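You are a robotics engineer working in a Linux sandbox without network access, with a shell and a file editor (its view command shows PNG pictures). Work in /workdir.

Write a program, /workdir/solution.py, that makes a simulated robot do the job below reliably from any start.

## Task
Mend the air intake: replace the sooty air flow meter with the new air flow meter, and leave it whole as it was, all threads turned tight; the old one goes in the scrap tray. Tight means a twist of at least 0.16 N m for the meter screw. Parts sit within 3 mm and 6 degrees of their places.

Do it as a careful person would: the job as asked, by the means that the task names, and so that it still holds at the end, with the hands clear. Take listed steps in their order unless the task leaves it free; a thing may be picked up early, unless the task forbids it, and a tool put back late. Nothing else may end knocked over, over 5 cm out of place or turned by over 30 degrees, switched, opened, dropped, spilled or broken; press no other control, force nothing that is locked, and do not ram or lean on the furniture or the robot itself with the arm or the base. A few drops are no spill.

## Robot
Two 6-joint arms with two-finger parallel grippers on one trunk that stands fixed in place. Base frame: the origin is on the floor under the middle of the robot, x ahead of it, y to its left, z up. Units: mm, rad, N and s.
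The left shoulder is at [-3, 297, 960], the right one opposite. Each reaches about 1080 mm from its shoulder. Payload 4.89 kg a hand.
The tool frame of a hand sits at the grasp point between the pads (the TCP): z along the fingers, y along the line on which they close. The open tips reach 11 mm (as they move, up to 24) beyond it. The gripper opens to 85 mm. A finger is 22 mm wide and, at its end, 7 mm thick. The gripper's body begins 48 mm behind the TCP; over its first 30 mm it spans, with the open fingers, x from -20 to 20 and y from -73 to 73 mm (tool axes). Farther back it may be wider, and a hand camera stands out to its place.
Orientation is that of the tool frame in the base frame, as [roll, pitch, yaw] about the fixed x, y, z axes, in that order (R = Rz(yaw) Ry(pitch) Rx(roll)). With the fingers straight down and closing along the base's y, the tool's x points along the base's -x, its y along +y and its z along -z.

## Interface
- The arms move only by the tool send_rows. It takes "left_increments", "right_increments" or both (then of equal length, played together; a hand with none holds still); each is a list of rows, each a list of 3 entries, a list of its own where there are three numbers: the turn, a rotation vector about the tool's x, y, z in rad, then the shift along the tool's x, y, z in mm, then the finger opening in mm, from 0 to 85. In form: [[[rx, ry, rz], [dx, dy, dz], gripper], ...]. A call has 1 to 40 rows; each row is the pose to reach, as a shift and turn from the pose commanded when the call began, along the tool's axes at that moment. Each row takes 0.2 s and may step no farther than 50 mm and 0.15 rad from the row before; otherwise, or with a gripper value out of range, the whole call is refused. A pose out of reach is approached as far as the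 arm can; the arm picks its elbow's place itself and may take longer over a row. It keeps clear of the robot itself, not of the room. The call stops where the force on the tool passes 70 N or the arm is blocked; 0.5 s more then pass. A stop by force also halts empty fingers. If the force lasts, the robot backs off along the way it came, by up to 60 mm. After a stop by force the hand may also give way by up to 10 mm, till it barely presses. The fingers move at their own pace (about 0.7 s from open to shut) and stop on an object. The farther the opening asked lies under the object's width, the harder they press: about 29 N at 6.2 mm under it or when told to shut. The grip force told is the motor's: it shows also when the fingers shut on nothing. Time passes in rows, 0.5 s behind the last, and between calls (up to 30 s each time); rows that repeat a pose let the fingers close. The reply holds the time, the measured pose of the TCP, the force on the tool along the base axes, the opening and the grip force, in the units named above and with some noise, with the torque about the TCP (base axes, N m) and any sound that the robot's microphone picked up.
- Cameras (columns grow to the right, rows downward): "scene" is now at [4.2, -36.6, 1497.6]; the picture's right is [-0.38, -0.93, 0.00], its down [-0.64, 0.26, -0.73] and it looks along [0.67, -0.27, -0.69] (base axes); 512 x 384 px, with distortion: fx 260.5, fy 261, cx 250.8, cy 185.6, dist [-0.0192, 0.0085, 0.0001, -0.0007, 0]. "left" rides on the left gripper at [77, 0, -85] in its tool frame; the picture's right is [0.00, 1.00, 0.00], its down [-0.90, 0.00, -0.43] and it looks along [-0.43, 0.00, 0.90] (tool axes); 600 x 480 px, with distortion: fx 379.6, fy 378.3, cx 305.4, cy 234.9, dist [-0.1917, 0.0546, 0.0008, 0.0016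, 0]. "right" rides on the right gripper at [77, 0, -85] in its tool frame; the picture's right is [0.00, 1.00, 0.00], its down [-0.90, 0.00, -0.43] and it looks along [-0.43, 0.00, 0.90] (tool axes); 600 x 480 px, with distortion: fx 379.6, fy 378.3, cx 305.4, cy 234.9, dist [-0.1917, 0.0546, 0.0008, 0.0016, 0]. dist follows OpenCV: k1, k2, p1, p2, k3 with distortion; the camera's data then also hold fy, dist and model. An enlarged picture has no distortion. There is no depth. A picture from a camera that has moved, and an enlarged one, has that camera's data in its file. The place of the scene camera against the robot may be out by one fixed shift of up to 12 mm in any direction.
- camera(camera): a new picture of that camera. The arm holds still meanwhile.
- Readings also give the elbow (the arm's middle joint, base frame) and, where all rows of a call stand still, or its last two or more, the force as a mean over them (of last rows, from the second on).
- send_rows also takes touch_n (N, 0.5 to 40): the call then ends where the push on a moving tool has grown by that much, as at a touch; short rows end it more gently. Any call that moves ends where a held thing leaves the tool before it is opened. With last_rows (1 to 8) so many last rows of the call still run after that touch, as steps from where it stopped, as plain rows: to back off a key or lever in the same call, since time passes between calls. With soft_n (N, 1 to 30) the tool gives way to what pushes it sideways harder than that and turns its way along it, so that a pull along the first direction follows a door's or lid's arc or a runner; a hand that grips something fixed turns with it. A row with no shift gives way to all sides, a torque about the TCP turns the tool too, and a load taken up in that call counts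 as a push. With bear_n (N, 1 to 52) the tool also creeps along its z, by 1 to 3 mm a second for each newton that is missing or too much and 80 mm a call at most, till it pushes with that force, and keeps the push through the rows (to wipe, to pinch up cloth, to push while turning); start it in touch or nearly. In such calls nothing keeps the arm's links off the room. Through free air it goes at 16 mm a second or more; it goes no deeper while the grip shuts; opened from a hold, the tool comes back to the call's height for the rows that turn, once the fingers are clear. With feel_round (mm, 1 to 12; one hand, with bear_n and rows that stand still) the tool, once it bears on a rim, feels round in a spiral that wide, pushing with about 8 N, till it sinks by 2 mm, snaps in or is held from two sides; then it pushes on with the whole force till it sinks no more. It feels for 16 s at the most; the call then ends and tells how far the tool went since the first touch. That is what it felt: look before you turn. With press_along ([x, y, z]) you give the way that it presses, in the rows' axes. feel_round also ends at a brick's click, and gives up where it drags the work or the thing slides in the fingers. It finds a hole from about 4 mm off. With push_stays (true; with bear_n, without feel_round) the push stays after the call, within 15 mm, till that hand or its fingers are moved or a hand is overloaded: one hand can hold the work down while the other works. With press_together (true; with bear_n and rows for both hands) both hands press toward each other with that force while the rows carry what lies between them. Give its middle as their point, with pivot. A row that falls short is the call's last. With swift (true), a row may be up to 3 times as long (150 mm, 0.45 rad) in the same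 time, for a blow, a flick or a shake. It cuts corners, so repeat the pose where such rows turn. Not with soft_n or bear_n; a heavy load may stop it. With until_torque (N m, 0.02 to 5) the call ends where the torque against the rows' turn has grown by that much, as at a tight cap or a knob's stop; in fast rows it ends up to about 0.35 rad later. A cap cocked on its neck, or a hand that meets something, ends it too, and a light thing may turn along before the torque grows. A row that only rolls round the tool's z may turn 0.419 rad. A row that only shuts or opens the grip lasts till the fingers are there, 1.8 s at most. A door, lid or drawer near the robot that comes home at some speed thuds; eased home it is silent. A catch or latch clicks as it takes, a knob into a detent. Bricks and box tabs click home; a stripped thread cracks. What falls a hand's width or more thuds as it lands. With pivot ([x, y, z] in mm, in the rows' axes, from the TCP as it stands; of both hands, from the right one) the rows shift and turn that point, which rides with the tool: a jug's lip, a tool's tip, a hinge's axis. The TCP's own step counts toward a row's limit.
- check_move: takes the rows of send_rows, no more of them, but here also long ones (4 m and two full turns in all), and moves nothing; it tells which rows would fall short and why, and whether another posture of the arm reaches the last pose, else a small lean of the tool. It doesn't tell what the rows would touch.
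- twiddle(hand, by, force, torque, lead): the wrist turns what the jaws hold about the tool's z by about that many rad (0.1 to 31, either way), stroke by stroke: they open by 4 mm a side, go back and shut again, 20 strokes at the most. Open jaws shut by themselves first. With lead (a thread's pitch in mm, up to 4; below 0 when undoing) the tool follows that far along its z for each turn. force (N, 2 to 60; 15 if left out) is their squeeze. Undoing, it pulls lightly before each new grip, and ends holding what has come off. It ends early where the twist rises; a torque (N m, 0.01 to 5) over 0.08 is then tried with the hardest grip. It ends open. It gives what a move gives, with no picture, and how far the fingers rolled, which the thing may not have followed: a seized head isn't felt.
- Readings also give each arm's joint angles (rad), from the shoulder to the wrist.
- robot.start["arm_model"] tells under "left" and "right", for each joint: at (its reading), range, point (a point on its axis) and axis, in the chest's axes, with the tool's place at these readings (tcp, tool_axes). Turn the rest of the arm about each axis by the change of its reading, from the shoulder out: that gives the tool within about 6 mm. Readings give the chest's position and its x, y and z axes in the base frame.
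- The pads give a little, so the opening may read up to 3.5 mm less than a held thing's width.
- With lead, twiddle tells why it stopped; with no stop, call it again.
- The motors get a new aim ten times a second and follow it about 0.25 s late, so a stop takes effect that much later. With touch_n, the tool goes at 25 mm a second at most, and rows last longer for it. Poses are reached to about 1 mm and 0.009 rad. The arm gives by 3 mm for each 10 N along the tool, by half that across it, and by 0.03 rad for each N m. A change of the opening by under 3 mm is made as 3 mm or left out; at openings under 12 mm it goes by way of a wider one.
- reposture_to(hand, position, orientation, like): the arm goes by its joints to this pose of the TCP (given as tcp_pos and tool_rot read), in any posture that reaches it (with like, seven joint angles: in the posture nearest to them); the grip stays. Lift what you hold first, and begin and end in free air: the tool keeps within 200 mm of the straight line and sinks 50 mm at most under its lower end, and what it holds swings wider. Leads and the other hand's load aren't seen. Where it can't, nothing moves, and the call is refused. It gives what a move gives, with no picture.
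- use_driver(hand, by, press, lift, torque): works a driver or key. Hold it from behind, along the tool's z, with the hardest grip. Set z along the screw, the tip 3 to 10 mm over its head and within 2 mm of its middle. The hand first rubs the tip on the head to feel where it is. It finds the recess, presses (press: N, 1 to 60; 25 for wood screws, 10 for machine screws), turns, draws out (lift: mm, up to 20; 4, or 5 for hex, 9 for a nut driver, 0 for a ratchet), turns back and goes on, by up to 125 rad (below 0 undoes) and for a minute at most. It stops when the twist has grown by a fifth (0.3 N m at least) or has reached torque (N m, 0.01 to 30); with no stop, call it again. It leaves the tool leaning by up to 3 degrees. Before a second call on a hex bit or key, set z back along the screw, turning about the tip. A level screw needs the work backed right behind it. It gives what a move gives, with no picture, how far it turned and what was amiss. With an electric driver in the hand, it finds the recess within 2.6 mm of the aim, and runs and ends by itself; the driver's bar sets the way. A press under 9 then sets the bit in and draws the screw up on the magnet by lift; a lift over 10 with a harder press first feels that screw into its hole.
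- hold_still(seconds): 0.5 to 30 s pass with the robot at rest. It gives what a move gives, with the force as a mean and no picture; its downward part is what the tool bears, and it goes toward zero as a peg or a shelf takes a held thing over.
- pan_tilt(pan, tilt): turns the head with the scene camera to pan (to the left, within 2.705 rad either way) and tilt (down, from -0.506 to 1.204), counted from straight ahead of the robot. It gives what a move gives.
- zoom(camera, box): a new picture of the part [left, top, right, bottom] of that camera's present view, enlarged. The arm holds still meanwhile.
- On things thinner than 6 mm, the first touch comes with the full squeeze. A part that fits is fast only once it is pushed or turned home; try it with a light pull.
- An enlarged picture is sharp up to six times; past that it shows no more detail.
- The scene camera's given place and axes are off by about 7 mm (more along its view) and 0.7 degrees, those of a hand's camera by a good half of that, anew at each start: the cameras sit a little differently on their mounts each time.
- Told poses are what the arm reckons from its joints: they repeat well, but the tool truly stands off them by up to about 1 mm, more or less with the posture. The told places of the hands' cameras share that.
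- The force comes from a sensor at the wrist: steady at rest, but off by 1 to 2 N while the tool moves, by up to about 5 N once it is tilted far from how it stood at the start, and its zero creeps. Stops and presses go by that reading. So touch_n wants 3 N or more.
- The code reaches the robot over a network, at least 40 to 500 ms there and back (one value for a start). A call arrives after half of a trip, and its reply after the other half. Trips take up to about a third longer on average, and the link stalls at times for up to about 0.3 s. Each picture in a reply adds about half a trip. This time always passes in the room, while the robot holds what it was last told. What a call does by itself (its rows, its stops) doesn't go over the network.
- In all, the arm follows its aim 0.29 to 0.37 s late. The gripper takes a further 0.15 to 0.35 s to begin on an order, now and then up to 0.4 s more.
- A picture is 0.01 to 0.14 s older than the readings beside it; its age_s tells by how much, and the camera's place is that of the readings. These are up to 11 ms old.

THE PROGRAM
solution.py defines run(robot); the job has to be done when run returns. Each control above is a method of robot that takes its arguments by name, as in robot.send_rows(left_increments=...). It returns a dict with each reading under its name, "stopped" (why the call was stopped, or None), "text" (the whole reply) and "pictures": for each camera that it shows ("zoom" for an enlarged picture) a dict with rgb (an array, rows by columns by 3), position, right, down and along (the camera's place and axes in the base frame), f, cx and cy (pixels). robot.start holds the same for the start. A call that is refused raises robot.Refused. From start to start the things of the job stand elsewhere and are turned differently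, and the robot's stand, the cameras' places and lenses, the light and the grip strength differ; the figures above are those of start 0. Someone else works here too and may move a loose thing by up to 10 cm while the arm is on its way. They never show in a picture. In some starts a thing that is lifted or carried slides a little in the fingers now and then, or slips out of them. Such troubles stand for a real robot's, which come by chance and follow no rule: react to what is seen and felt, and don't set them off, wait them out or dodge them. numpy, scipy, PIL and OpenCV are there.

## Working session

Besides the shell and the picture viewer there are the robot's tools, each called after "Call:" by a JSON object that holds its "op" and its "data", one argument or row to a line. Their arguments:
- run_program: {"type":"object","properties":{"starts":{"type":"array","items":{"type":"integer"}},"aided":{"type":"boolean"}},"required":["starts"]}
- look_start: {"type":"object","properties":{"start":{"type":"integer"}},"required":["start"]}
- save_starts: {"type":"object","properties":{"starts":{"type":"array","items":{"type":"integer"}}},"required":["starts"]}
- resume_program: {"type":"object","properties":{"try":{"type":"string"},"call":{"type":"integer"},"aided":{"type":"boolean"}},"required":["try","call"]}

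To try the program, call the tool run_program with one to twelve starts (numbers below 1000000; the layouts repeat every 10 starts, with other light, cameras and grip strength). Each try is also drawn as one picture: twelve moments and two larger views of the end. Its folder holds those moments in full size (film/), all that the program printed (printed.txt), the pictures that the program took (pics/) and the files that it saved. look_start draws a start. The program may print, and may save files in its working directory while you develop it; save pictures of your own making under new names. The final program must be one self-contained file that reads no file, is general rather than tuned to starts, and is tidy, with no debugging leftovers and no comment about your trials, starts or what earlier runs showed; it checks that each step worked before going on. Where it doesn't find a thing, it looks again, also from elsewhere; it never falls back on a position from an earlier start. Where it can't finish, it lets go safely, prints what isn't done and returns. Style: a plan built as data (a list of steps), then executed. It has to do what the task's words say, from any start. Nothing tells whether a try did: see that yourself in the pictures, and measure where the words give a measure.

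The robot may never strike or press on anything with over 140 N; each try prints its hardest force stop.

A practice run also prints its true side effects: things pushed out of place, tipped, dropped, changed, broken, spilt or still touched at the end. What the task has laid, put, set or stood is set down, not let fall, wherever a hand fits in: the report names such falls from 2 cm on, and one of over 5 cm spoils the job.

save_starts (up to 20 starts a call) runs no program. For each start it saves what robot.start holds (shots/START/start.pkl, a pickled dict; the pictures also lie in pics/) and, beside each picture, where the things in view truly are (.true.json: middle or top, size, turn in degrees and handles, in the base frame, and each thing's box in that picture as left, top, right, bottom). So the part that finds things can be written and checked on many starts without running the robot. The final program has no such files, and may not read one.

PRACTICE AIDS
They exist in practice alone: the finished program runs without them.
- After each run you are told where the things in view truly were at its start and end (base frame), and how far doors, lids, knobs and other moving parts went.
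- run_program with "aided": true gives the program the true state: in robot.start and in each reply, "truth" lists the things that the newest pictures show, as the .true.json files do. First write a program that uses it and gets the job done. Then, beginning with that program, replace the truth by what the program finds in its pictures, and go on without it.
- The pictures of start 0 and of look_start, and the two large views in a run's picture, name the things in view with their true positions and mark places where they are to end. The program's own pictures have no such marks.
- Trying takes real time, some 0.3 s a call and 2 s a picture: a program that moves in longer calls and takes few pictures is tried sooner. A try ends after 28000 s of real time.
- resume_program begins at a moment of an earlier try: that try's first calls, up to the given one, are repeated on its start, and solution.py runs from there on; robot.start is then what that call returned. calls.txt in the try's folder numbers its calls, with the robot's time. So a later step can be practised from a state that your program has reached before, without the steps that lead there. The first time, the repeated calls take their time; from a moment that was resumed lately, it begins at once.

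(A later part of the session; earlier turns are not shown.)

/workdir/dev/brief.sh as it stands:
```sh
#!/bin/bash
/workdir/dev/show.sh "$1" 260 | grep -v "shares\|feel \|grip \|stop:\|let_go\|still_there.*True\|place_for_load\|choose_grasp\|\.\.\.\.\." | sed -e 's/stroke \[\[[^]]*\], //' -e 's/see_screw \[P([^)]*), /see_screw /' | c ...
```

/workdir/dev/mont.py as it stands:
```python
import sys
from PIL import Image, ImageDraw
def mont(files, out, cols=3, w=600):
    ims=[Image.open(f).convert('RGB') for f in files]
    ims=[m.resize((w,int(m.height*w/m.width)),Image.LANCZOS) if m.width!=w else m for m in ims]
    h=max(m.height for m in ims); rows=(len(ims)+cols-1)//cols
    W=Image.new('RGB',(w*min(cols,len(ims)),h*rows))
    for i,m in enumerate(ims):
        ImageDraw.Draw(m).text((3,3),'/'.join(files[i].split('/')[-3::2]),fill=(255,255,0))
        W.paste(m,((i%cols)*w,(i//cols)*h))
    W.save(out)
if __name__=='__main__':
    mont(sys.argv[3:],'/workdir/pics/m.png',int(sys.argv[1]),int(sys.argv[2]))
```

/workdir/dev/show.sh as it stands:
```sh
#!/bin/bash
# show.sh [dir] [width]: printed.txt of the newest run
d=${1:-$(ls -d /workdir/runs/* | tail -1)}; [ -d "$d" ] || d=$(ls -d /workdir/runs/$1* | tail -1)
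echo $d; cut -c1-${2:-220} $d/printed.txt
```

```bash
cd /workdir/dev; for s in 62 67 71 72 73 75 77 78; do echo "#### $s"; grep -v "^\[" ../runs/038_start$s/printed.txt | grep -v "^\.\.\.\." | uniq -c | head -14 | cut -c1-200; grep "====" ../runs/038_start$s/printed.txt | awk '{gsub(/[\[\]]/," "); printf "%s:%d ", $4, $2}'; echo; done
```

```text
#### 62
      1 push the new meter home: the new meter does not go home
      1 push the new meter home: the new meter slipped out of the fingers
      8 push the new meter home: the new meter is not to be found
0:0 1:3 2:32 3:49 4:133 5:133 6:141 7:179 8:293 9:359 10:424 11:590 12:623 
#### 67
      1 undo the second screw: the driver does not turn the screw out
      1 undo the second screw: the driver is no longer where it was
      1 undo the second screw: the driver has shifted in the fingers
      1 undo the second screw: the driver does not turn the screw out
      1 undo the second screw: the driver has shifted in the fingers
      1 undo the second screw: the driver does not turn the screw out
      1 undo the second screw: the driver has shifted in the fingers
0:0 1:4 2:35 3:53 4:108 5:108 6:117 7:160 8:277 9:900 10:975 11:1037 12:1074 13:1135 14:1284 15:1391 16:1476 
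#### 71
      1 push the new meter home: the new meter does not go home
      1 push the new meter home: the new meter slipped out of the fingers
      8 push the new meter home: the new meter is not to be found
0:0 1:3 2:28 3:44 4:93 5:93 6:100 7:139 8:247 9:337 10:403 11:450 12:484 
#### 72
      1 stand the new meter in the meter stand: the new meter is no longer where it was
0:0 1:4 2:35 3:54 4:194 5:194 6:203 7:246 8:384 9:493 10:565 11:628 12:666 13:729 14:890 15:1011 16:1104 
#### 73
0:0 1:4 2:36 3:57 4:158 5:158 6:168 7:213 8:335 9:437 10:519 11:587 12:636 13:702 14:852 15:974 16:1052 
#### 75
0:0 1:3 2:26 3:42 4:88 5:88 6:96 7:132 8:236 9:324 10:389 11:440 12:470 13:524 14:656 15:763 16:830 
#### 77
      3 stand the new meter in the meter stand: the new meter met something on its way down
0:0 1:3 2:29 3:46 4:178 5:178 6:186 7:223 8:333 9:425 10:486 11:536 12:568 13:625 14:764 15:874 16:959 
#### 78
      1 move the second screw to the new meter: the driver does not turn the screw out
      1 move the second screw to the new meter: the driver has shifted in the fingers
      3 push the new meter home: the new meter does not go home
      1 push the new meter home: the new meter slipped out of the fingers
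      6 push the new meter home: a screw is missing from the new meter
0:0 1:4 2:38 3:58 4:117 5:117 6:126 7:169 8:288 9:397 10:472 11:834 12:874 
```

```bash
cd /workdir/runs; grep -h "30.00, 5.00" 03[2-8]_start*/printed.txt | cut -c1-200 | sed 's/.*30.00, 5.00//' ; cd ../dev; ./show.sh 038_start67 200 | grep -v "shares\|grip \|let_go\|choose_grasp\|place_for" | sed -n '/==== 7/,/==== 9/p' | sed -e 's/stroke \[\[[^]]*\], //' | cut -c1-170 | head -90
```

```text
] -> -1.60 r p=[ 839.7 -241.2  934.9] f=[-0.9 -0.4 -1.6] m=[ 0.09 -0.12 -0.06] w=27.9 q5=-0.73 
] -> -0.79 r p=[ 804.7 -278.3  933.1] f=[ 0.9  2.6 -1.4] m=[-0.21 -0.08 -0.13] w=28.1 q5=-0.80 
] -> -2.04 r p=[ 807.  -276.1  935.4] f=[ 0.7  1.1 -1.1] m=[-0.09  0.01 -0.06] w=28.1 q5=-0.83 
] -> -1.30 r p=[ 806.3 -273.9  934.4] f=[-1.1  0.5 -0.8] m=[ 0.03 -0.12 -0.15] w=28.1 q5=2.32 
] -> -1.57 r p=[ 842.2 -240.3  935.2] f=[ 2.1  1.3 -2.6] m=[-0.04  0.15  0.03] w=28.1 q5=-0.77 
] -> -0.02 r p=[ 805.7 -274.7  935.1] f=[ 1.6  1.4 -0.2] m=[-0.16  0.19  0.03] w=28.2 q5=2.32 
] -> -1.73 r p=[ 878.1 -204.1  934.8] f=[-2.2  0.4 -3.1] m=[ 0.12 -0.38 -0.12] w=28.0 q5=-0.72 
] -> -2.27 r p=[ 877.  -204.5  936.2] f=[ 1.   0.  -0.2] m=[-0.07  0.17  0.01] w=28.0 q5=-0.72 
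] -> -2.16 r p=[ 807.  -275.1  936.9] f=[-1.3  0.5 -2.2] m=[ 0.06 -0.27 -0.12] w=28.2 q5=-0.83 
] -> -2.17 r p=[ 876.4 -204.8  937.9] f=[-0.1  0.1 -0.1] m=[-0.06  0.03  0.01] w=28.0 q5=-0.72 
] -> -1.11 r p=[ 839.6 -242.   933.9] f=[ 0.1 -0.9  0.8] m=[0.01 0.13 0.05] w=28.2 q5=-0.73 
] -> -1.95 r p=[ 807.2 -275.4  935.5] f=[-0.3  0.1 -0.2] m=[-0.06 -0.05 -0.03] w=28.1 q5=-0.83 
] -> -1.93 r p=[ 877.3 -205.4  935.8] f=[ 0.8 -0.5 -1.1] m=[0.08 0.1  0.02] w=28.1 q5=-0.72 
] -> -2.12 r p=[ 807.2 -276.4  936.6] f=[ 2.1 -1.  -2.3] m=[0.25 0.14 0.2 ] w=28.1 q5=-0.83 
[  98  160.4] ==== 7 undo the first screw
[ 103  164.7]   check_move False P([525.76 164.47 997.  ] y138.3 t144.0) right hand would fall short: row 9, 10 (row 9: the arm would meet the other arm; short by 5.0 mm 
[ 104  164.7]   check_move False P([525.76 164.47 997.  ] y138.3 t144.0) right hand would fall short: row 10, 11, 12 (row 10: the arm would meet the other arm; short by 5
[ 105  164.7]   check_move False P([525.76 164.47 997.  ] y138.3 t144.0) right hand would fall short: row 10, 11, 12 (row 10: the arm would meet the other arm; short by 5
[ 106  164.7]   check_move False P([525.76 164.47 997.  ] y138.3 t144.0) right hand would fall short: row 10, 11, 12 (row 10: the arm would meet the other arm; short by 5
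[ 107  164.7]   check_move False P([525.76 164.47 997.  ] y138.3 t144.0) right hand would fall short: row 10, 11, 12 (row 10: the arm would meet the other arm; short by 2
[ 108  164.7]   check_move False P([525.76 164.47 997.  ] y138.3 t144.0) right hand would fall short: row 10, 11, 12 (row 10: the arm would meet the other arm; short by 1
[ 109  164.7]   check_move False P([525.76 164.47 997.  ] y138.3 t144.0) right hand would fall short: row 10, 11, 12 (row 10: the arm would meet the other arm; short by 1
[ 110  164.7]   check_move False P([525.76 164.47 997.  ] y138.3 t144.0) right hand would fall short: row 10, 11, 12 (row 10: the arm would meet the other arm; short by 6
[ 111  164.7]   check_move False P([525.76 164.47 997.  ] y138.3 t144.0) right hand would fall short: row 9, 10 (row 9: the arm would meet the other arm; short by 5.0 mm 
[ 112  164.7]   check_move False P([525.76 164.47 997.  ] y138.3 t144.0) right hand would fall short: row 10, 11, 12 (row 10: the arm would meet the other arm; short by 5
[ 113  164.7]   check_move False P([525.76 164.47 997.  ] y138.3 t144.0) right hand would fall short: row 10, 11, 12 (row 10: the arm would meet the other arm; short by 5
[ 114  164.7]   check_move False P([525.76 164.47 997.  ] y138.3 t144.0) right hand would fall short: row 10, 11, 12 (row 10: the arm would meet the other arm; short by 5
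[ 115  164.7]   check_move False P([525.76 164.47 997.  ] y138.3 t144.0) right hand would fall short: row 10, 11, 12 (row 10: the arm would meet the other arm; short by 2
[ 116  164.7]   check_move False P([525.76 164.47 997.  ] y138.3 t144.0) right hand would fall short: row 10, 11, 12 (row 10: the arm would meet the other arm; short by 1
[ 117  164.7]   check_move False P([525.76 164.47 997.  ] y138.3 t144.0) right hand would fall short: row 10, 11, 12 (row 10: the arm would meet the other arm; short by 1
[ 118  164.7]   check_move False P([525.76 164.47 997.  ] y138.3 t144.0) right hand would fall short: row 10, 11, 12 (row 10: the arm would meet the other arm; short by 1
[ 119  164.7]   check_move False P([525.76 164.47 997.  ] y138.3 t144.0) right hand would fall short: row 10, 11, 12 (row 10: the arm would meet the other arm; short by 6
[ 122  174.3] find_near [driver] -> P([556.34 138.23 807.59] y30.9 t0.3)  
[ 125  177.2]   still_there [driver] -> True  
[ 126  180.5]   feel [P([556.28 137.64 906.16] y-149.1 t179.7), 6.00, 5.00] -> -0.25 r p=[556.  137.5 905.9] f=[0.2 0.5 0.7] m=[-0.08  0.04  0.02] w=40.8 q5=0.12 
[ 127  182.2] take [driver, G(w27.0 z[ 0. -0. -1.] y[0. 1. 0.])] -> None  
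[ 129  187.5] feel [P([556.16 137.54 971.05] y-149.1 t179.7), 15.00, 5.00] -> -0.25 r p=[555.9 137.9 971.3] f=[ 0.4  0.8 -1. ] m=[-0.13  0.04  0.  ] w=26.8 q5=0.12 
[ 132  190.0]   see_handle [] -> P([ 1.32  0.32 99.19] y179.9 t179.1)  
[ 133  190.0] inspect_driver [] -> [P([ 0.6   0.44 99.19] y179.9 t179.1), 0.99]  
[ 136  196.5] see_handle [] -> P([ 2.62 -0.03 99.29] y179.9 t178.3)  
[ 138  203.4] -4.71, 12, 0.55] -> 10.53 r p=[ 869.8 -176.1  941.6] f=[-1.  -1.1  8.7] m=[-0.26  0.17  0.02] w=26.8 q5=-2.35 
[ 140  207.3] see_handle [] -> P([ 2.61 -0.4  99.15] y180.0 t178.3)  
[ 141  212.3] -4.71, 12, 0.55] -> 11.43 r p=[ 869.6 -176.   942.5] f=[-1.5 -2.3  9.6] m=[-0.23  0.1  -0.01] w=26.8 q5=-2.36 
[ 143  216.2] see_handle [] -> P([  2.84   0.04 100.01] y179.9 t178.2)  
[ 144  221.2] -4.71, 12, 0.55] -> 10.99 r p=[ 869.7 -176.   942.9] f=[-0.7 -1.  10.8] m=[-0.21  0.23  0.  ] w=26.8 q5=-2.35 
[ 146  225.1] see_handle [] -> P([  2.01  -0.14 100.03] y179.9 t178.7)  
[ 147  230.1] -4.71, 12, 0.55] -> 11.49 r p=[ 869.2 -176.4  943.4] f=[-0.4  0.1  8.5] m=[-0.07  0.19  0.  ] w=26.8 q5=-2.36 
[ 149  234.1] see_handle [] -> P([ 2.59 -0.22 99.56] y180.0 t178.3)  
[ 150  239.1] -4.71, 12, 0.55] -> 12.09 r p=[ 869.6 -176.1  944. ] f=[-1.1  0.4  9. ] m=[-0.07  0.1   0.01] w=26.8 q5=-2.36 
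[ 152  243.1] see_handle [] -> P([ 2.29 -0.28 99.22] y180.0 t178.5)  
[ 153  248.1] -4.71, 12, 0.55] -> 13.59 r p=[ 869.3 -176.1  944.7] f=[-0.7  0.  10.2] m=[-0.11  0.18 -0.01] w=26.8 q5=-2.35 
[ 155  251.9] see_handle [] -> P([ 2.39 -0.29 99.22] y180.0 t178.4)  
[ 156  257.0] -4.71, 12, 0.55] -> 14.19 r p=[ 869.3 -175.9  945.3] f=[-0.9 -1.8  9.5] m=[-0.33  0.15  0.01] w=26.8 q5=-2.36 
[ 158  260.8] see_handle [] -> P([ 2.06 -0.27 99.05] y180.0 t178.6)  
[ 159  265.9] -4.71, 12, 0.55] -> 14.68 r p=[ 870.3 -176.4  945.8] f=[-1.2  0.4  8.8] m=[-0.11  0.34  0.01] w=26.8 q5=-2.35 
[ 161  269.7] see_handle [] -> P([ 2.16 -0.58 99.02] y180.0 t178.6)  
[ 162  274.8] -4.71, 12, 0.55] -> 14.79 r p=[ 870.3 -176.1  945.9] f=[-0.6  1.4  9.1] m=[-0.21  0.24  0.01] w=26.8 q5=-2.35 
[ 163  277.6] feel [P([ 870.04 -175.79  973.17] y-37.0 t179.9), 22.00, 3.00] -> 2.98 r p=[ 870.1 -176.2  970.2] f=[ 0.5  0.9 -0.8] m=[-0.13  0.06  0.  ] w=26.8 q5=-2.36 
[ 163  277.6] ==== 8 undo the second screw
[ 166  281.4]   see_handle [] -> P([ 2.1   0.01 99.28] y179.9 t178.6)  
[ 167  281.4] inspect_driver [] -> [P([ 1.2  -0.15 99.28] y179.9 t178.6), 0.73]  
[ 170  291.3] see_handle [] -> P([ 2.06 -0.02 99.95] y179.9 t178.7)  
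[ 172  298.3] -4.71, 12, 0.55] -> 10.25 r p=[ 892.8 -222.2  941.4] f=[-0.2  0.8  8.9] m=[-0.11  0.2  -0.01] w=26.8 q5=-2.35 
[ 174  302.1] see_handle [] -> P([ 2.05 -0.35 99.2 ] y180.0 t178.6)  
[ 175  307.2] -4.71, 12, 0.55] -> 11.05 r p=[ 892.6 -222.1  942.2] f=[1.3 0.4 8.6] m=[-0.05  0.03 -0.01] w=26.8 q5=-2.36 
[ 177  311.0] see_handle [] -> P([ 2.99 -0.12 98.9 ] y179.9 t178.1)  
[ 178  316.1] -4.71, 12, 0.55] -> 11.75 r p=[ 892.7 -222.3  942.9] f=[0.7 0.1 9.1] m=[-0.04  0.05 -0.01] w=26.8 q5=-2.35 
[ 180  319.9] see_handle [] -> P([ 2.47 -0.18 99.27] y179.9 t178.4)  
[ 181  324.9] -4.71, 12, 0.55] -> 12.36 r p=[ 892.3 -222.2  943.5] f=[ 1.2 -0.7  9. ] m=[-0.21  0.11  0.  ] w=26.8 q5=-2.36 
[ 183  328.8] see_handle [] -> P([ 2.25 -0.62 98.63] y180.0 t178.5)  
[ 184  333.9] -4.71, 12, 0.55] -> 12.85 r p=[ 892.4 -222.2  944. ] f=[-0.1 -0.5  8.5] m=[-0.19  0.19  0.01] w=26.8 q5=-2.35 
[ 186  337.9] see_handle [] -> P([ 2.06 -0.65 98.95] y180.0 t178.6)  
[ 187  343.0] -4.71, 12, 0.55] -> 13.45 r p=[ 892.6 -222.6  944.6] f=[ 0.4  0.6 10.5] m=[-0.13  0.    0.  ] w=26.8 q5=-2.36 
[ 189  346.9] see_handle [] -> P([ 1.9  -0.28 98.58] y179.9 t178.7)  
[ 190  352.1] -4.71, 12, 0.55] -> 14.85 r p=[ 892.7 -222.4  945.3] f=[-0.1  0.2 10.8] m=[-0.03  0.19  0.02] w=26.8 q5=-2.36 
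[ 192  355.9] see_handle [] -> P([ 2.09 -0.35 99.08] y180.0 t178.6)  
[ 193  361.0] -4.71, 12, 0.55] -> 15.26 r p=[ 892.1 -222.2  945.7] f=[ 1.1  0.3 10.6] m=[-0.06 -0.01  0.  ] w=26.8 q5=-2.36 
[ 195  365.1] see_handle [] -> P([ 2.18 -0.42 99.21] y179.9 t178.6)  
[ 196  370.2] -4.71, 12, 0.55] -> 15.55 r p=[ 893.  -221.9  946. ] f=[-0.1  0.3  9.7] m=[-0.11  0.09  0.  ] w=26.8 q5=-2.36 
[ 198  374.0] see_handle [] -> P([ 2.08 -0.31 99.25] y180.0 t178.6)  
[ 199  377.1]      stop: stopped in row 9 (right hand): the torque grew by the amount asked; the commanded pose is now the measured one
[ 199  377.1] -4.71, 12, 0.55] -> 14.55 r p=[ 894.6 -223.6  945. ] f=[ 0.8 -0.6 -0.5] m=[-0.21 -0.1   0.01] w=30.4 q5=0.81 
[ 200  379.9] feel [P([ 894.6 -223.6  975. ] y137.8 t179.9), 22.00, 3.00] -> 0.00 r p=[ 894.3 -222.9  975. ] f=[ 0.9  0.5 -0.7] m=[-0.08  0.13 -0.02] w=30.4 q5=0.81 
undo the second screw: the driver does not turn the screw out
[ 201  382.1] recover [] -> None  
[ 210  397.5] see_screw [P([ 884.31 -197.71  835.28] y-45.0 t0.0), 1] -> [ 893.52 -222.71  851.5 ]  
[ 213  402.6]   see_handle [] -> P([ 3.3   0.11 98.94] y179.9 t177.9)  
[ 214  402.6] inspect_driver [] -> [P([ 2.35 -0.12 98.94] y179.9 t177.9), 0.72]  
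[ 217  408.7]   see_handle [] -> P([ 3.81  0.37 99.05] y179.8 t177.6)  
[ 220  414.1]   feel [P([554.7  137.23 904.24] y-150.1 t177.9), 6.00, 5.00] -> -0.04 r p=[554.7 137.1 904.2] f=[ 0.5  0.2 -0.5] m=[-0.04  0.08  0.01] w=30.4 q5=0.14 
[ 223  419.1] pass_driver [None] -> None  
[ 224  419.1]   check_move False P([525.5  164.43 996.69] y138.3 t144.0) right hand would fall short: row 3, 4 (row 3: the arm would meet the other arm; short by 5.0 mm a
[ 225  419.1]   check_move False P([525.5  164.43 996.69] y138.3 t144.0) right hand would fall short: row 4, 5, 6 (row 4: the arm would meet the other arm; short by 5.0 m
[ 226  419.1]   check_move False P([525.5  164.43 996.69] y138.3 t144.0) right hand would fall short: row 4, 5, 6 (row 4: the arm would meet the other arm; short by 5.0 m
[ 227  419.1]   check_move False P([525.5  164.43 996.69] y138.3 t144.0) right hand would fall short: row 4, 5, 6 (row 4: the arm would meet the other arm; short by 4.0 m
[ 228  419.1]   check_move False P([525.5  164.43 996.69] y138.3 t144.0) right hand would fall short: row 6, 7 (row 6: the arm would meet the other arm; short by 11.0 mm 
[ 229  419.1]   check_move False P([525.5  164.43 996.69] y138.3 t144.0) right hand would fall short: row 7, 8, 9 (row 7: the arm would meet the other arm; short by 12.0 
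[ 230  419.1]   check_move False P([525.5  164.43 996.69] y138.3 t144.0) right hand would fall short: row 8, 9, 10 (row 8: the arm would meet the other arm; short by 8.0 
[ 231  419.1]   check_move False P([525.5  164.43 996.69] y138.3 t144.0) right hand would fall short: row 3, 4 (row 3: the arm would meet the other arm; short by 5.0 mm a
[ 232  419.1]   check_move False P([525.5  164.43 996.69] y138.3 t144.0) right hand would fall short: row 4, 5, 6 (row 4: the arm would meet the other arm; short by 5.0 m
[ 233  419.1]   check_move False P([525.5  164.43 996.69] y138.3 t144.0) right hand would fall short: row 4, 5, 6 (row 4: the arm would meet the other arm; short by 5.0 m
[ 234  419.1]   check_move False P([525.5  164.43 996.69] y138.3 t144.0) right hand would fall short: row 4, 5, 6 (row 4: the arm would meet the other arm; short by 4.0 m
[ 235  419.1]   check_move False P([525.5  164.43 996.69] y138.3 t144.0) right hand would fall short: row 6, 7 (row 6: the arm would meet the other arm; short by 11.0 mm 
[ 236  419.1]   check_move False P([525.5  164.43 996.69] y138.3 t144.0) right hand would fall short: row 7, 8, 9 (row 7: the arm would meet the other arm; short by 15.0 
```

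```bash
cd /workdir/dev; sed -i 's/grep -v "shares/grep -v "check_move\\|shares/' brief.sh; ./show.sh 038_start67 200 | grep -v "check_move\|shares\|grip \|let_go\|choose_grasp\|place_for\|still_there.*True\|feel " | sed -n '/==== 8/,/==== 10/p' | sed -e 's/stroke \[\[[^]]*\], //' | cut -c1-150 | sed -n '28,200p' | grep -v "see_handle" | head -80
```

```text
[ 214  402.6] inspect_driver [] -> [P([ 2.35 -0.12 98.94] y179.9 t177.9), 0.72]  
[ 223  419.1] pass_driver [None] -> None  
[ 249  433.9] find_near [driver] -> P([557.24 137.49 806.29] y30.7 t1.2)  
[ 252  436.8]   still_there [driver] -> False  
[ 252  436.8] take RAISED the driver is no longer where it was
undo the second screw: the driver is no longer where it was
[ 254  441.9] recover [] -> None  
[ 310  465.2] find_near [driver] -> P([559.4  136.18 807.05] y30.0 t3.0)  cpu 2.5
[ 315  473.1] take [driver, G(w27.0 z[ 0. -0. -1.] y[0. 1. 0.])] -> None  
[ 321  480.8] inspect_driver [] -> [P([ 3.35  1.76 98.31] y-179.8 t178.8), 0.96]  
undo the second screw: the driver has shifted in the fingers
[ 325  490.2] recover [] -> None  
[ 329  494.5] inspect_driver [] -> [P([ 4.28  1.28 99.17] y-179.7 t178.0), 0.94]  
[ 338  511.7] pass_driver [None] -> None  
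[ 427  552.3]   find_loose [driver] -> P([556.53 136.85 805.5 ] y11.7 t0.5)  cpu 4.4
[ 427  552.3] find_near [driver] -> P([556.53 136.85 805.5 ] y11.7 t0.5)  cpu 5.3
[ 437  565.5] take [driver, G(w27.0 z[ 0. -0. -1.] y[0. 1. 0.])] -> None  
[ 443  573.2] inspect_driver [] -> [P([ 0.74  0.63 99.42] y180.0 t179.1), 0.98]  
[ 448  583.8]      stop: stopped in row 9 (right hand): the torque grew by the amount asked; the commanded pose is now the measured one
[ 448  583.8] -4.71, 12, 0.55] -> 14.60 r p=[ 894.1 -224.2  945.9] f=[ 1.3 -1.2 -0.5] m=[-0.18 -0.09  0.01] w=30.4 q5=0.82 
undo the second screw: the driver does not turn the screw out
[ 450  588.8] recover [] -> None  
[ 459  604.1] see_screw [P([ 884.31 -197.71  835.28] y-45.0 t0.0), 1] -> [ 893.54 -222.71  852.96]  
[ 463  609.2] inspect_driver [] -> [P([  2.8    0.28 100.56] y-179.8 t177.9), 0.72]  
[ 472  625.7] pass_driver [None] -> None  
[ 498  640.8] find_near [driver] -> P([557.22 137.26 802.77] y27.7 t0.6)  cpu 1.0
[ 503  648.7] take [driver, G(w27.0 z[ 0. -0. -1.] y[0. 1. 0.])] -> None  
[ 509  656.3] inspect_driver [] -> [P([ 1.61  0.88 98.99] y-180.0 t179.0), 0.95]  
undo the second screw: the driver has shifted in the fingers
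[ 513  666.4] recover [] -> None  
[ 517  671.7] inspect_driver [] -> [P([ 1.88  0.31 99.41] y-179.9 t179.0), 0.95]  
[ 526  688.6] pass_driver [None] -> None  
[ 580  710.5] find_near [driver] -> P([559.66 136.4  805.85] y26.1 t2.9)  cpu 2.3
[ 585  718.5] take [driver, G(w27.0 z[ 0. -0. -1.] y[0. 1. 0.])] -> None  
[ 591  726.0] inspect_driver [] -> [P([ 2.92  1.87 98.79] y-179.8 t178.7), 0.98]  
[ 596  736.2]      stop: stopped in row 5 (right hand): the torque grew by the amount asked; the commanded pose is now the measured one
[ 596  736.2] -4.71, 12, 0.55] -> 14.71 r p=[ 890.8 -225.   945.4] f=[-0.8 -0.9  0.9] m=[-0.27  0.2  -0.07] w=30.8 q5=2.20 
undo the second screw: the driver does not turn the screw out
[ 598  741.2] recover [] -> None  
[ 607  753.7] see_screw [P([ 884.31 -197.71  835.28] y-45.0 t0.0), 1] -> [ 893.4  -222.33  850.72]  
[ 611  758.0] inspect_driver [] -> [P([ 3.74  0.25 96.58] y-179.7 t177.8), 0.35]  
[ 620  773.9] pass_driver [None] -> None  
[ 647  789.0] find_near [driver] -> P([556.69 137.96 804.46] y39.6 t0.5)  
[ 652  797.2] take [driver, G(w27.0 z[ 0. -0. -1.] y[0. 1. 0.])] -> None  
[ 658  804.8] inspect_driver [] -> [P([ 1.58  0.36 99.28] y179.9 t179.2), 0.98]  
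undo the second screw: the driver has shifted in the fingers
[ 662  814.4] recover [] -> None  
[ 666  818.8] inspect_driver [] -> [P([ 1.89 -0.13 99.74] y179.8 t179.2), 0.99]  
[ 675  835.5] pass_driver [None] -> None  
[ 702  850.6] find_near [driver] -> P([556.45 138.11 806.27] y45.6 t0.2)  
[ 707  858.8] take [driver, G(w27.0 z[ 0. -0. -1.] y[0. 1. 0.])] -> None  
[ 713  866.2] inspect_driver [] -> [P([ 1.8   0.29 99.19] y180.0 t179.0), 0.97]  
[ 718  879.7] -4.71, 12, 0.55] -> 14.93 r p=[ 892.7 -221.7  946. ] f=[0.3 0.  8.5] m=[-0.02  0.15  0.01] w=26.8 q5=-2.35 
[ 721  888.6] -4.71, 12, 0.55] -> 14.64 r p=[ 892.6 -221.4  945.7] f=[ 0.4 -0.5 10.6] m=[-0.16  0.12  0.  ] w=26.8 q5=-2.35 
[ 724  897.6] -4.71, 12, 0.55] -> 14.44 r p=[ 893.  -221.3  945.5] f=[ 0.4 -0.5  9.8] m=[-0.21  0.15 -0.01] w=26.8 q5=-2.36 
[ 725  900.4] ==== 9 move the first screw to the new meter
[ 734  915.7] pass_driver [None] -> None  
[ 740  926.1] find_near [new meter] -> P([692.37 -43.41 790.28] y119.7 t0.0)  
[ 752  939.3] see_screw [P([ 884.31 -197.71  835.28] y-45.0 t0.0), 0] -> [ 870.47 -176.4   849.69]  
[ 757  949.4] take_screw [[ 870.47 -176.4   849.69], 0] -> True  
[ 763  962.8] insert_screw [P([692.37 -43.41 790.28] y119.7 t0.0), 0] -> None  
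[ 775  975.7] see_screw [P([692.37 -43.41 790.28] y119.7 t0.0), 0] -> [701.08 -66.91 804.14]  
[ 775  975.7] ==== 10 move the second screw to the new meter
```

```bash
cd /workdir/dev; ./show.sh 038_start78 200 | grep -v "check_move\|shares\|let_go\|choose_grasp\|place_for\|still_there.*True" | sed -n '/==== 8/,/==== 11/p' | sed -e 's/stroke \[\[[^]]*\], //' | cut -c1-170 | grep -v "see_handle" | head -90
```

```text
[ 146  288.5] ==== 8 undo the second screw
[ 150  292.9] inspect_driver [] -> [P([ 1.5   0.17 98.66] y120.0 t178.8), 0.99]  
[ 155  310.6] -4.71, 12, 0.55] -> 10.12 r p=[ 822.  -292.7  941. ] f=[-0.8 -0.3  9.3] m=[ 0.07  0.11 -0.01] w=26.9 q5=-2.35 
[ 158  319.9] -4.71, 12, 0.55] -> 11.44 r p=[ 822.  -293.   941.6] f=[-0.9 -0.1 11.1] m=[0.   0.19 0.02] w=26.9 q5=-2.35 
[ 161  329.1] -4.71, 12, 0.55] -> 12.25 r p=[ 821.8 -293.   942.4] f=[ 1.5 -1.3  8.6] m=[-0.11 -0.12  0.02] w=26.9 q5=-2.36 
[ 164  338.4] -4.71, 12, 0.55] -> 12.74 r p=[ 822.6 -292.5  942.9] f=[-0.3  0.1  9.6] m=[-0.02  0.08  0.01] w=26.9 q5=-2.35 
[ 167  347.7] -4.71, 12, 0.55] -> 13.25 r p=[ 821.7 -292.3  943.4] f=[ 0.1 -0.3  9. ] m=[0.   0.01 0.  ] w=26.9 q5=-2.36 
[ 170  357.0] -4.71, 12, 0.55] -> 13.64 r p=[ 822.  -293.4  943.8] f=[-2.2  0.5  8.3] m=[ 0.    0.08 -0.01] w=26.9 q5=-2.36 
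[ 173  366.3] -4.71, 12, 0.55] -> 14.46 r p=[ 821.4 -291.9  944.6] f=[ 0.9 -0.4  8.7] m=[-0.04 -0.05  0.  ] w=26.9 q5=-2.35 
[ 176  375.5] -4.71, 12, 0.55] -> 15.05 r p=[ 821.8 -292.3  945.2] f=[-0.3 -0.1  9.6] m=[0.04 0.06 0.  ] w=26.9 q5=-2.36 
[ 179  384.8] -4.71, 12, 0.55] -> 15.77 r p=[ 821.8 -292.4  945.2] f=[-0.1 -0.6  9. ] m=[0.08 0.01 0.01] w=26.9 q5=-2.35 
[ 182  394.1] -4.71, 12, 0.55] -> 15.88 r p=[ 821.4 -292.4  945.3] f=[ 1.3 -0.8  7.4] m=[ 0.07  0.1  -0.02] w=26.9 q5=-2.37 
[ 183  397.0] feel [P([ 821.24 -292.62  973.08] y-45.0 t179.8), 22.00, 3.00] -> 2.78 r p=[ 821.  -292.4  970.3] f=[-0.1  0.1 -1.3] m=[ 0.01 -0.03 -0.01] w=26.9 q5=-2.36 
[ 183  397.0] ==== 9 move the first screw to the new meter
[ 190  408.8]   feel [P([525.28 166.35 904.44] y-120.0 t178.8), 6.00, 5.00] -> 0.06 r p=[525.6 166.  904.5] f=[ 0.3 -0.1 -0.2] m=[ 0.04  0.01 -0.02] w=26.9 q5=-0.33 
[ 191  410.5]   grip [0.00] -> 5.50 l p=[525.2 174.7 845.5] f=[ 2.3 -0.4  1.5] m=[ 0.26 -0.09 -0.45] w=5.5 q5=-2.08 
[ 192  412.3]     grip [40.90] -> 41.60 r p=[525.5 166.  904.6] f=[ 0.  -0.2  0. ] m=[ 0.06 -0.02 -0.01] w=41.6 q5=-0.33 
[ 193  414.3] pass_driver [None] -> None  
[ 199  424.4] find_near [new meter] -> P([628.13 -56.9  790.63] y119.7 t0.0)  
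[ 205  433.8] see_screw [P([ 813.29 -269.14  835.63] y-45.0 t0.0), 0] -> [ 799.15 -247.57  851.03]  
[ 208  442.8]   feel [P([ 796.67 -245.1   867.7 ] y135.0 t180.0), 5.00, 2.00] -> 0.41 r p=[ 796.9 -245.2  868.1] f=[0.2 0.1 0.4] m=[0.01 0.01 0.  ] w=20.5 q5=0.84 
[ 209  444.4]   grip [0.00] -> 8.70 r p=[ 797.  -245.1  867.2] f=[-0.1  0.1  0.4] m=[ 0.02 -0.02  0.01] w=8.7 q5=0.84 
[ 210  447.4]   feel [P([ 796.8  -245.12  892.65] y135.1 t180.0), 6.00, 2.50] -> -0.45 r p=[ 796.7 -245.   893.1] f=[ 0.2 -0.4 -0.8] m=[ 0.08  0.01 -0.04] w=8.7 q5=0.84 
[ 210  447.4] take_screw [[ 799.15 -247.57  851.03], 0] -> True  
[ 214  457.7]   feel [P([637.79 -83.92 823.19] y-60.3 t180.0), 3.00, 1.00] -> -0.07 r p=[637.7 -83.4 823.1] f=[ 0.2 -0.6 -0.4] m=[ 0.12  0.01 -0.01] w=8.7 q5=-1.76 
[ 215  459.2]   grip [20.00] -> 19.60 r p=[637.7 -83.4 823.2] f=[ 0.1 -0.4 -0.5] m=[0.08 0.   0.  ] w=19.6 q5=-1.76 
[ 216  461.0] insert_screw [P([628.13 -56.9  790.63] y119.7 t0.0), 0] -> None  
[ 225  472.4] see_screw [P([628.13 -56.9  790.63] y119.7 t0.0), 0] -> [636.45 -82.17 806.32]  
[ 225  472.4] ==== 10 move the second screw to the new meter
[ 232  483.5] find_near [new meter] -> P([628.18 -57.18 790.63] y119.5 t0.0)  
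[ 238  493.1] see_screw [P([ 813.29 -269.14  835.63] y-45.0 t0.0), 1] -> [ 822.23 -294.    850.8 ]  
[ 241  503.8]   feel [P([ 824.7  -296.47  867.47] y-45.0 t180.0), 5.00, 2.00] -> -0.66 r p=[ 824.6 -297.   866.8] f=[-0.4  0.2  0.3] m=[ 0.02 -0.06  0.  ] w=19.6 q5=-2.37
[ 242  505.3]   grip [0.00] -> 8.70 r p=[ 825.2 -296.   867.3] f=[2.4 2.  0.3] m=[ 0.07 -0.09 -0.03] w=8.7 q5=-2.37 
[ 243  506.9]        stop: stopped in row 3 (right hand): the force on the tool changed by as much as was asked; the commanded pose now lies on the row's line, as far alo
[ 243  506.9]   feel [P([ 824.81 -296.45  892.3 ] y-45.0 t180.0), 6.00, 2.50] -> 25.11 r p=[ 825.2 -296.   867.2] f=[1.3 1.4 0. ] m=[ 0.04 -0.14  0.  ] w=8.7 q5=-2.37 
[ 244  508.4]   grip [20.00] -> 19.60 r p=[ 824.3 -296.   867.1] f=[-0.1 -0.1  0.2] m=[ 0.04 -0.03 -0.01] w=19.6 q5=-2.37 
[ 245  510.1] take_screw [[ 822.23 -294.    850.8 ], 1] -> False  
[ 252  522.8] find_near [driver] -> P([525.93 166.02 805.1 ] y117.4 t1.4)  
[ 256  530.8]   feel [P([523.53 165.38 903.64] y177.4 t178.6), 6.00, 5.00] -> 0.27 r p=[523.3 165.7 903.9] f=[ 0.6 -0.2  0.3] m=[0.06 0.09 0.  ] w=40.7 q5=0.77 
[ 257  532.3]   grip [0.00] -> 27.10 r p=[523.4 165.2 904.2] f=[-0.3 -3.1  0.8] m=[ 0.11 -0.03  0.  ] w=27.1 q5=0.77 
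[ 257  532.3] take [driver, G(w27.0 z[-0. -0. -1.] y[ 0.87 -0.5   0.  ])] -> None  
[ 258  534.2] grip [40.00] -> 40.00 l p=[525.2 174.8 845.2] f=[ 2.  -0.5  1.6] m=[ 0.3   0.02 -0.31] w=40.0 q5=-2.07 
[ 259  537.7] feel [P([523.45 165.4  968.83] y177.3 t178.6), 15.00, 5.00] -> -0.07 r p=[523.3 165.9 968.9] f=[ 0.4 -0.3 -1.1] m=[ 0.07  0.03 -0.01] w=27.1 q5=0.77 
[ 263  540.4] inspect_driver [] -> [P([  2.41  -0.14 102.84] y59.9 t179.1), 0.94]  
[ 268  551.9]      stop: stopped in row 10 (right hand): the torque grew by the amount asked; the commanded pose is now the measured one
[ 268  551.9] -4.71, 12, 0.55] -> 16.64 r p=[ 824.  -294.9  952.8] f=[ 0.3 -0.2  0.6] m=[-0.12  0.02 -0.07] w=30.8 q5=0.43 
[ 269  554.9] feel [P([ 824.  -294.9  982.8] y154.6 t179.7), 22.00, 3.00] -> -0.50 r p=[ 823.9 -295.   983.3] f=[-0.2  0.2 -1. ] m=[-0.02 -0.05 -0.01] w=30.8 q5=0.45 
move the second screw to the new meter: the driver does not turn the screw out
[ 270  557.1] recover [] -> None  
[ 277  569.4]   feel [P([525.85 167.58 909.6 ] y-120.1 t179.1), 6.00, 5.00] -> 0.11 r p=[525.8 167.9 909.7] f=[ 0.1 -0.1 -0.6] m=[0.03 0.   0.01] w=30.8 q5=-0.32 
[ 278  571.1]   grip [0.00] -> 5.50 l p=[525.2 174.7 844.8] f=[3.3 0.9 1.9] m=[ 0.23  0.3  -0.33] w=5.5 q5=-2.07 
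[ 279  572.7]     grip [40.90] -> 40.50 r p=[525.5 167.5 909.5] f=[ 0.2  0.  -0.1] m=[ 0.01  0.01 -0.02] w=40.5 q5=-0.33 
[ 280  574.7] pass_driver [None] -> None  
[ 286  584.8] find_near [new meter] -> P([628.34 -57.1  790.63] y119.3 t0.0)  
[ 292  594.6] see_screw [P([ 813.29 -269.14  835.63] y-45.0 t0.0), 1] -> [ 822.64 -293.74  850.96]  
[ 295  601.0]   feel [P([ 825.12 -296.21  867.63] y-45.0 t180.0), 5.00, 2.00] -> -0.13 r p=[ 825.5 -296.3  867.5] f=[ 0.2 -0.3 -0.4] m=[ 0.06  0.03 -0.01] w=19.6 q5=-2.37
[ 296  602.5]   grip [0.00] -> 8.70 r p=[ 825.6 -296.1  867.4] f=[ 1.3  0.4 -0.1] m=[ 0.07  0.06 -0.03] w=8.7 q5=-2.37 
[ 297  604.0]        stop: stopped in row 3 (right hand): the force on the tool changed by as much as was asked; the commanded pose now lies on the row's line, as far alo
[ 297  604.0]   feel [P([ 825.31 -296.2   892.55] y-45.0 t179.9), 6.00, 2.50] -> 25.15 r p=[ 825.6 -296.2  867.4] f=[ 0.  -0.3  0.2] m=[0.1  0.08 0.  ] w=8.7 q5=-2.37 
[ 298  605.5]   grip [20.00] -> 19.60 r p=[ 825.6 -296.2  867.5] f=[ 0.  -0.5  0. ] m=[ 0.08 -0.01 -0.01] w=19.6 q5=-2.37 
[ 299  607.3] take_screw [[ 822.64 -293.74  850.96], 1] -> False  
[ 306  619.2] find_near [driver] -> P([525.12 167.74 805.58] y179.3 t0.8)  
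[ 310  626.3]   feel [P([525.6  169.05 904.14] y179.3 t179.2), 6.00, 5.00] -> 0.45 r p=[525.6 168.7 904.6] f=[0.  0.1 0. ] m=[ 0.02 -0.01  0.  ] w=40.7 q5=0.73 
[ 311  627.8]   grip [0.00] -> 30.80 r p=[525.6 169.  904.6] f=[-0.6  1.1  0.7] m=[-0.19 -0.05 -0.01] w=30.8 q5=0.73 
[ 311  627.8] take [driver, G(w27.0 z[-0.  0. -1.] y[-0. -1.  0.])] -> None  
[ 312  629.6] grip [40.00] -> 40.00 l p=[525.  174.4 845.1] f=[ 1.8 -0.4  1.4] m=[ 0.28 -0.01 -0.27] w=40.0 q5=-2.07 
[ 313  633.2] feel [P([525.6  168.97 969.34] y179.3 t179.4), 15.00, 5.00] -> 0.44 r p=[525.4 168.6 968.9] f=[ 0.2 -0.3 -0.8] m=[ 0.08  0.03 -0.04] w=30.8 q5=0.73 
[ 317  635.9] inspect_driver [] -> [P([ 0.33 -0.42 99.64] y-0.0 t179.4), 0.97]  
move the second screw to the new meter: the driver has shifted in the fingers
[ 321  645.2] recover [] -> None  
[ 327  657.5]   feel [P([524.73 166.57 905.26] y-120.0 t179.4), 6.00, 5.00] -> -0.46 r p=[525.1 166.4 904.8] f=[ 0.2  0.  -0.8] m=[0.02 0.   0.01] w=27.6 q5=-0.33 
[ 328  659.2]   grip [0.00] -> 5.50 l p=[524.9 174.5 845. ] f=[ 0.9 -0.5  0.8] m=[ 0.19 -0.04 -0.27] w=5.5 q5=-2.07 
[ 329  660.9]     grip [44.40] -> 44.40 r p=[525.3 166.4 905. ] f=[ 0.5  0.2 -0.3] m=[-0.01  0.04  0.01] w=44.4 q5=-0.33 
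[ 330  662.8] pass_driver [None] -> None  
[ 336  672.8] find_near [new meter] -> P([628.44 -57.33 790.63] y119.4 t0.0)  
[ 342  683.1] see_screw [P([ 813.29 -269.14  835.63] y-45.0 t0.0), 1] -> [ 822.48 -293.89  851.36]  
[ 345  689.4]   feel [P([ 824.96 -296.37  868.02] y-45.0 t180.0), 5.00, 2.00] -> -0.12 r p=[ 825.3 -296.2  867.9] f=[ 0.6  0.4 -0.2] m=[-0.02  0.07  0.02] w=20.5 q5=-2.38
[ 346  691.2]   grip [0.00] -> 9.20 r p=[ 825.4 -296.2  867.9] f=[0.8 0.4 0.2] m=[0.   0.04 0.02] w=9.2 q5=-2.38 
[ 347  692.6]        stop: stopped in row 3 (right hand): the force on the tool changed by as much as was asked; the commanded pose now lies on the row's line, as far alo
[ 347  692.6]   feel [P([ 825.13 -296.29  892.97] y-44.9 t179.9), 6.00, 2.50] -> 25.07 r p=[ 825.4 -296.2  867.9] f=[ 0.1  0.8 -0.2] m=[-0.04  0.07  0.01] w=9.2 q5=-2.38 
[ 348  694.2]   grip [20.00] -> 19.60 r p=[ 825.4 -296.1  867.9] f=[0.1 0.1 0.2] m=[0.02 0.   0.01] w=19.6 q5=-2.38 
[ 349  695.9] take_screw [[ 822.48 -293.89  851.36], 1] -> False  
[ 356  708.7] find_near [driver] -> P([525.51 166.96 805.92] y-125.3 t0.7)  
[ 360  716.4]   feel [P([525.56 165.68 904.48] y174.7 t179.3), 6.00, 5.00] -> -0.38 r p=[525.2 165.9 904.1] f=[0.2 0.  0.2] m=[0.02 0.01 0.01] w=40.7 q5=0.81 
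[ 361  718.0]   grip [0.00] -> 27.10 r p=[525.1 166.  904.4] f=[0.3 0.7 0.5] m=[0.01 0.05 0.01] w=27.1 q5=0.81 
[ 361  718.0] take [driver, G(w27.0 z[-0.  0. -1.] y[-0.87 -0.5   0.  ])] -> None  
[ 362  719.6] grip [40.00] -> 40.00 l p=[525.1 174.3 844.8] f=[ 2.1 -0.6  1.7] m=[ 0.34  0.   -0.35] w=40.0 q5=-2.07 
[ 363  723.1] feel [P([525.38 165.8  969.39] y174.7 t179.2), 15.00, 5.00] -> 0.39 r p=[524.9 166.  969. ] f=[ 0.  -0.4 -0.8] m=[ 0.09 -0.02  0.  ] w=26.9 q5=0.81 
[ 367  725.9] inspect_driver [] -> [P([-0.05 -0.23 99.04] y-60.1 t179.6), 0.99]  
[ 372  739.2] -4.71, 12, 0.55] -> 15.61 r p=[ 822.4 -293.6  945.8] f=[-0.2  0.5  9.2] m=[-0.07  0.11  0.02] w=26.9 q5=-2.36 
```

```bash
cd /workdir/dev; ./show.sh 038_start78 200 | grep -v "check_move\|shares\|let_go\|choose_grasp\|place_for\|still_there.*True" | awk -F'[][]' '$2+0>=368 && $2+0<=415' | sed -e 's/stroke \[\[[^]]*\], //' | cut -c1-170 ; cd ../runs; for d in 03[2-8]_start*; do grep -h "stroke.*-4.71\|==== [789]" $d/printed.txt | awk -v d=$d 'BEGIN{printf "%s", d} /====/{printf "\n   "; next} {match($0,/p=\[[^]]*\]/); s=substr($0,RSTART+3,RLENGTH-4); n=split(s,a," "); if(f[d]==""||1) printf "%.1f ", a[3]-940} END{print ""}' | grep -v "^ *$"; done
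```

```text
[ 370  732.4] see_handle [] -> P([ 0.19 -0.01 97.96] y-60.2 t179.7)  
[ 372  739.2] -4.71, 12, 0.55] -> 15.61 r p=[ 822.4 -293.6  945.8] f=[-0.2  0.5  9.2] m=[-0.07  0.11  0.02] w=26.9 q5=-2.36 
[ 374  743.1] see_handle [] -> P([ 0.27  0.16 98.  ] y-60.3 t179.6)  
[ 375  748.5] -4.71, 12, 0.55] -> 15.51 r p=[ 822.6 -293.9  945.7] f=[-1.   0.1  9.4] m=[0.03 0.09 0.01] w=26.9 q5=-2.35 
[ 377  752.4] see_handle [] -> P([ 0.04 -0.59 97.94] y-60.1 t179.7)  
[ 378  757.8] -4.71, 12, 0.55] -> 15.71 r p=[ 822.9 -293.7  945.9] f=[-0.6  0.1 10.1] m=[0.   0.14 0.01] w=26.9 q5=-2.35 
[ 379  760.8] feel [P([ 822.19 -294.17  972.87] y-45.4 t179.9), 22.00, 3.00] -> 2.18 r p=[ 822.3 -293.8  970.7] f=[ 0.1  0.  -1.4] m=[ 0.03  0.01 -0.01] w=26.9 q5=-2.35 
[ 382  765.7]   see_handle [] -> P([ 1.41 -0.26 99.12] y-60.2 t178.9)  
[ 385  771.3]   feel [P([524.94 166.38 904.76] y-120.1 t179.6), 6.00, 5.00] -> 0.54 r p=[525.  166.5 905.3] f=[ 0.   0.2 -0.7] m=[ 0.01 -0.01  0.02] w=26.9 q5=-0.33 
[ 386  773.3]   grip [0.00] -> 5.50 l p=[525.  174.4 844.8] f=[ 2.  -0.9  1.1] m=[ 0.28 -0.01 -0.39] w=5.5 q5=-2.07 
[ 387  774.9]     grip [40.90] -> 40.50 r p=[525.  166.5 905.6] f=[ 0.1  0.  -0.2] m=[ 0.03 -0.01  0.01] w=40.5 q5=-0.33 
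[ 388  776.8] pass_driver [None] -> None  
[ 394  786.9] find_near [new meter] -> P([628.29 -57.25 790.63] y119.4 t0.0)  
[ 400  796.7] see_screw [P([ 813.29 -269.14  835.63] y-45.0 t0.0), 1] -> [ 822.26 -293.61  850.3 ]  
[ 403  803.0]   feel [P([ 824.73 -296.09  866.97] y-45.0 t180.0), 5.00, 2.00] -> -0.17 r p=[ 824.7 -295.9  866.8] f=[ 0.1  0.4 -0.5] m=[-0.03  0.01  0.03] w=19.6 q5=-2.37
[ 404  804.7]   grip [0.00] -> 8.70 r p=[ 824.7 -295.9  866.7] f=[ 0.3  0.2 -0.1] m=[0.01 0.03 0.02] w=8.7 q5=-2.37 
[ 405  807.7]   feel [P([ 824.72 -296.01  891.87] y-44.9 t179.9), 6.00, 2.50] -> 0.17 r p=[ 824.7 -296.   891.7] f=[ 0.  -0.1 -0.5] m=[ 0.04 -0.01  0.  ] w=8.7 q5=-2.38 
[ 405  807.7] take_screw [[ 822.26 -293.61  850.3 ], 1] -> True  
[ 409  819.3]   feel [P([624.46 -28.02 822.63] y119.4 t180.0), 3.00, 1.00] -> -0.32 r p=[624.5 -27.7 822.3] f=[0.4 0.1 0. ] m=[0.03 0.05 0.01] w=8.7 q5=1.48 
[ 410  821.0]   grip [20.00] -> 19.60 r p=[624.5 -27.7 822.3] f=[ 0.2  0.4 -0.1] m=[-0.02  0.01  0.02] w=19.6 q5=1.48 
[ 411  822.9] insert_screw [P([628.29 -57.25 790.63] y119.4 t0.0), 1] -> None  
032_start50
032_start52
032_start53
   8.8 9.2 10.1 10.4 10.9 11.5 12.2 12.8 12.7 
   8.4 9.3 9.8 10.5 10.9 11.5 12.3 12.8 13.0 
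032_start57
032_start58
   9.4 12.7 14.0 14.7 14.4 15.0 15.5 16.3 18.0 14.4 
032_start59
   7.4 8.3 8.7 9.4 10.0 10.4 10.9 11.5 11.6 
   7.2 7.9 8.3 9.2 9.5 9.9 10.6 11.3 11.4 
033_start50
034_start58
   7.4 10.0 10.4 11.2 11.6 12.3 12.8 13.3 16.5 16.8 16.8 
035_start58
   6.9 11.4 13.9 14.4 9.8 10.4 
036_start58
   1.0 1.0 1.7 2.2 2.8 3.2 3.9 3.9 4.5 5.1 5.1 
   0.9 0.9 1.3 1.9 2.4 3.2 3.9 4.4 
   5.3 5.3 5.4 5.3 
037_start60
   0.8 1.6 2.1 2.7 3.2 3.8 4.1 4.7 4.9 
   0.6 1.2 1.8 2.4 2.7 3.5 4.0 4.6 4.8 
037_start62
037_start64
   1.6 2.3 2.6 2.9 3.4 4.2 4.8 5.3 5.3 
   1.0 1.8 2.2 3.0 3.4 4.1 4.7 5.2 5.2 
037_start66
   2.1 3.0 3.3 3.9 4.4 4.9 5.6 6.2 6.6 6.3 
   1.9 2.7 3.2 4.0 7.2 5.2 5.6 6.4 6.1 
037_start67
038_start62
   1.6 2.2 2.6 3.3 3.7 4.1 4.6 8.3 5.4 
   1.0 1.7 2.5 5.7 6.5 4.0 
   5.3 5.8 6.0 5.8 
038_start67
   1.6 2.5 2.9 3.4 4.0 4.7 5.3 5.8 5.9 
   1.4 2.2 2.9 3.5 4.0 4.6 5.3 5.7 6.0 5.0 5.9 5.4 6.0 5.7 5.5 
038_start71
   1.2 1.7 2.2 2.9 3.3 4.1 4.7 5.2 5.2 
   1.1 1.7 2.3 3.0 3.7 4.1 4.8 5.4 5.3 
038_start72
   2.4 2.9 3.6 4.3 4.7 5.1 5.8 6.5 6.5 
   2.2 2.9 3.4 3.8 4.6 5.1 5.7 6.4 6.4 6.4 
038_start73
   1.4 1.9 2.5 3.2 3.8 4.4 5.1 5.5 5.3 
   1.3 1.9 2.4 2.9 3.5 4.2 4.8 5.4 5.2 
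038_start75
   2.1 2.6 3.2 3.8 4.1 4.9 5.5 6.3 6.1 
   1.8 2.6 3.1 3.6 4.2 4.8 5.5 6.1 6.0 
038_start77
   0.7 1.5 1.8 2.5 2.9 3.7 4.0 4.8 4.8 
   0.7 1.3 1.8 2.3 3.1 3.6 4.2 4.8 4.9 
038_start78
   1.9 1.8 2.5 3.0 3.4 4.2 4.6 5.4 5.1 
   1.0 1.6 2.4 2.9 3.4 3.8 4.6 5.2 5.2 5.3 
   12.8 5.8 5.7 5.9 
```

```bash
cd /workdir/runs; ls 038_start67/pics | grep png | awk -F_ '($1>=201&&$1<=210)||($1>=451&&$1<=459)||($1>=599&&$1<=607)' | tr '\n' ' '; ls 038_start78/pics | grep png | awk -F_ '($1>=233&&$1<=238)||($1>=287&&$1<=292)||($1>=395&&$1<=400)' | tr '\n' ' '; python3 /workdir/dev/mont.py 5 380 $(ls 038_start67/pics/*.png | awk -F'[/_]' '($4>=201&&$4<=210)||($4>=451&&$4<=459)||($4>=599&&$4<=607)') $(ls 038_start78/pics/*.png | awk -F'[/_]' '($4>=233&&$4<=238)||($4>=287&&$4<=292)||($4>=395&&$4<=400)')
```

```text
205_zoom.png 208_zoom.png 235_zoom.png 238_zoom.png 289_zoom.png 292_zoom.png 399_zoom.png 
```

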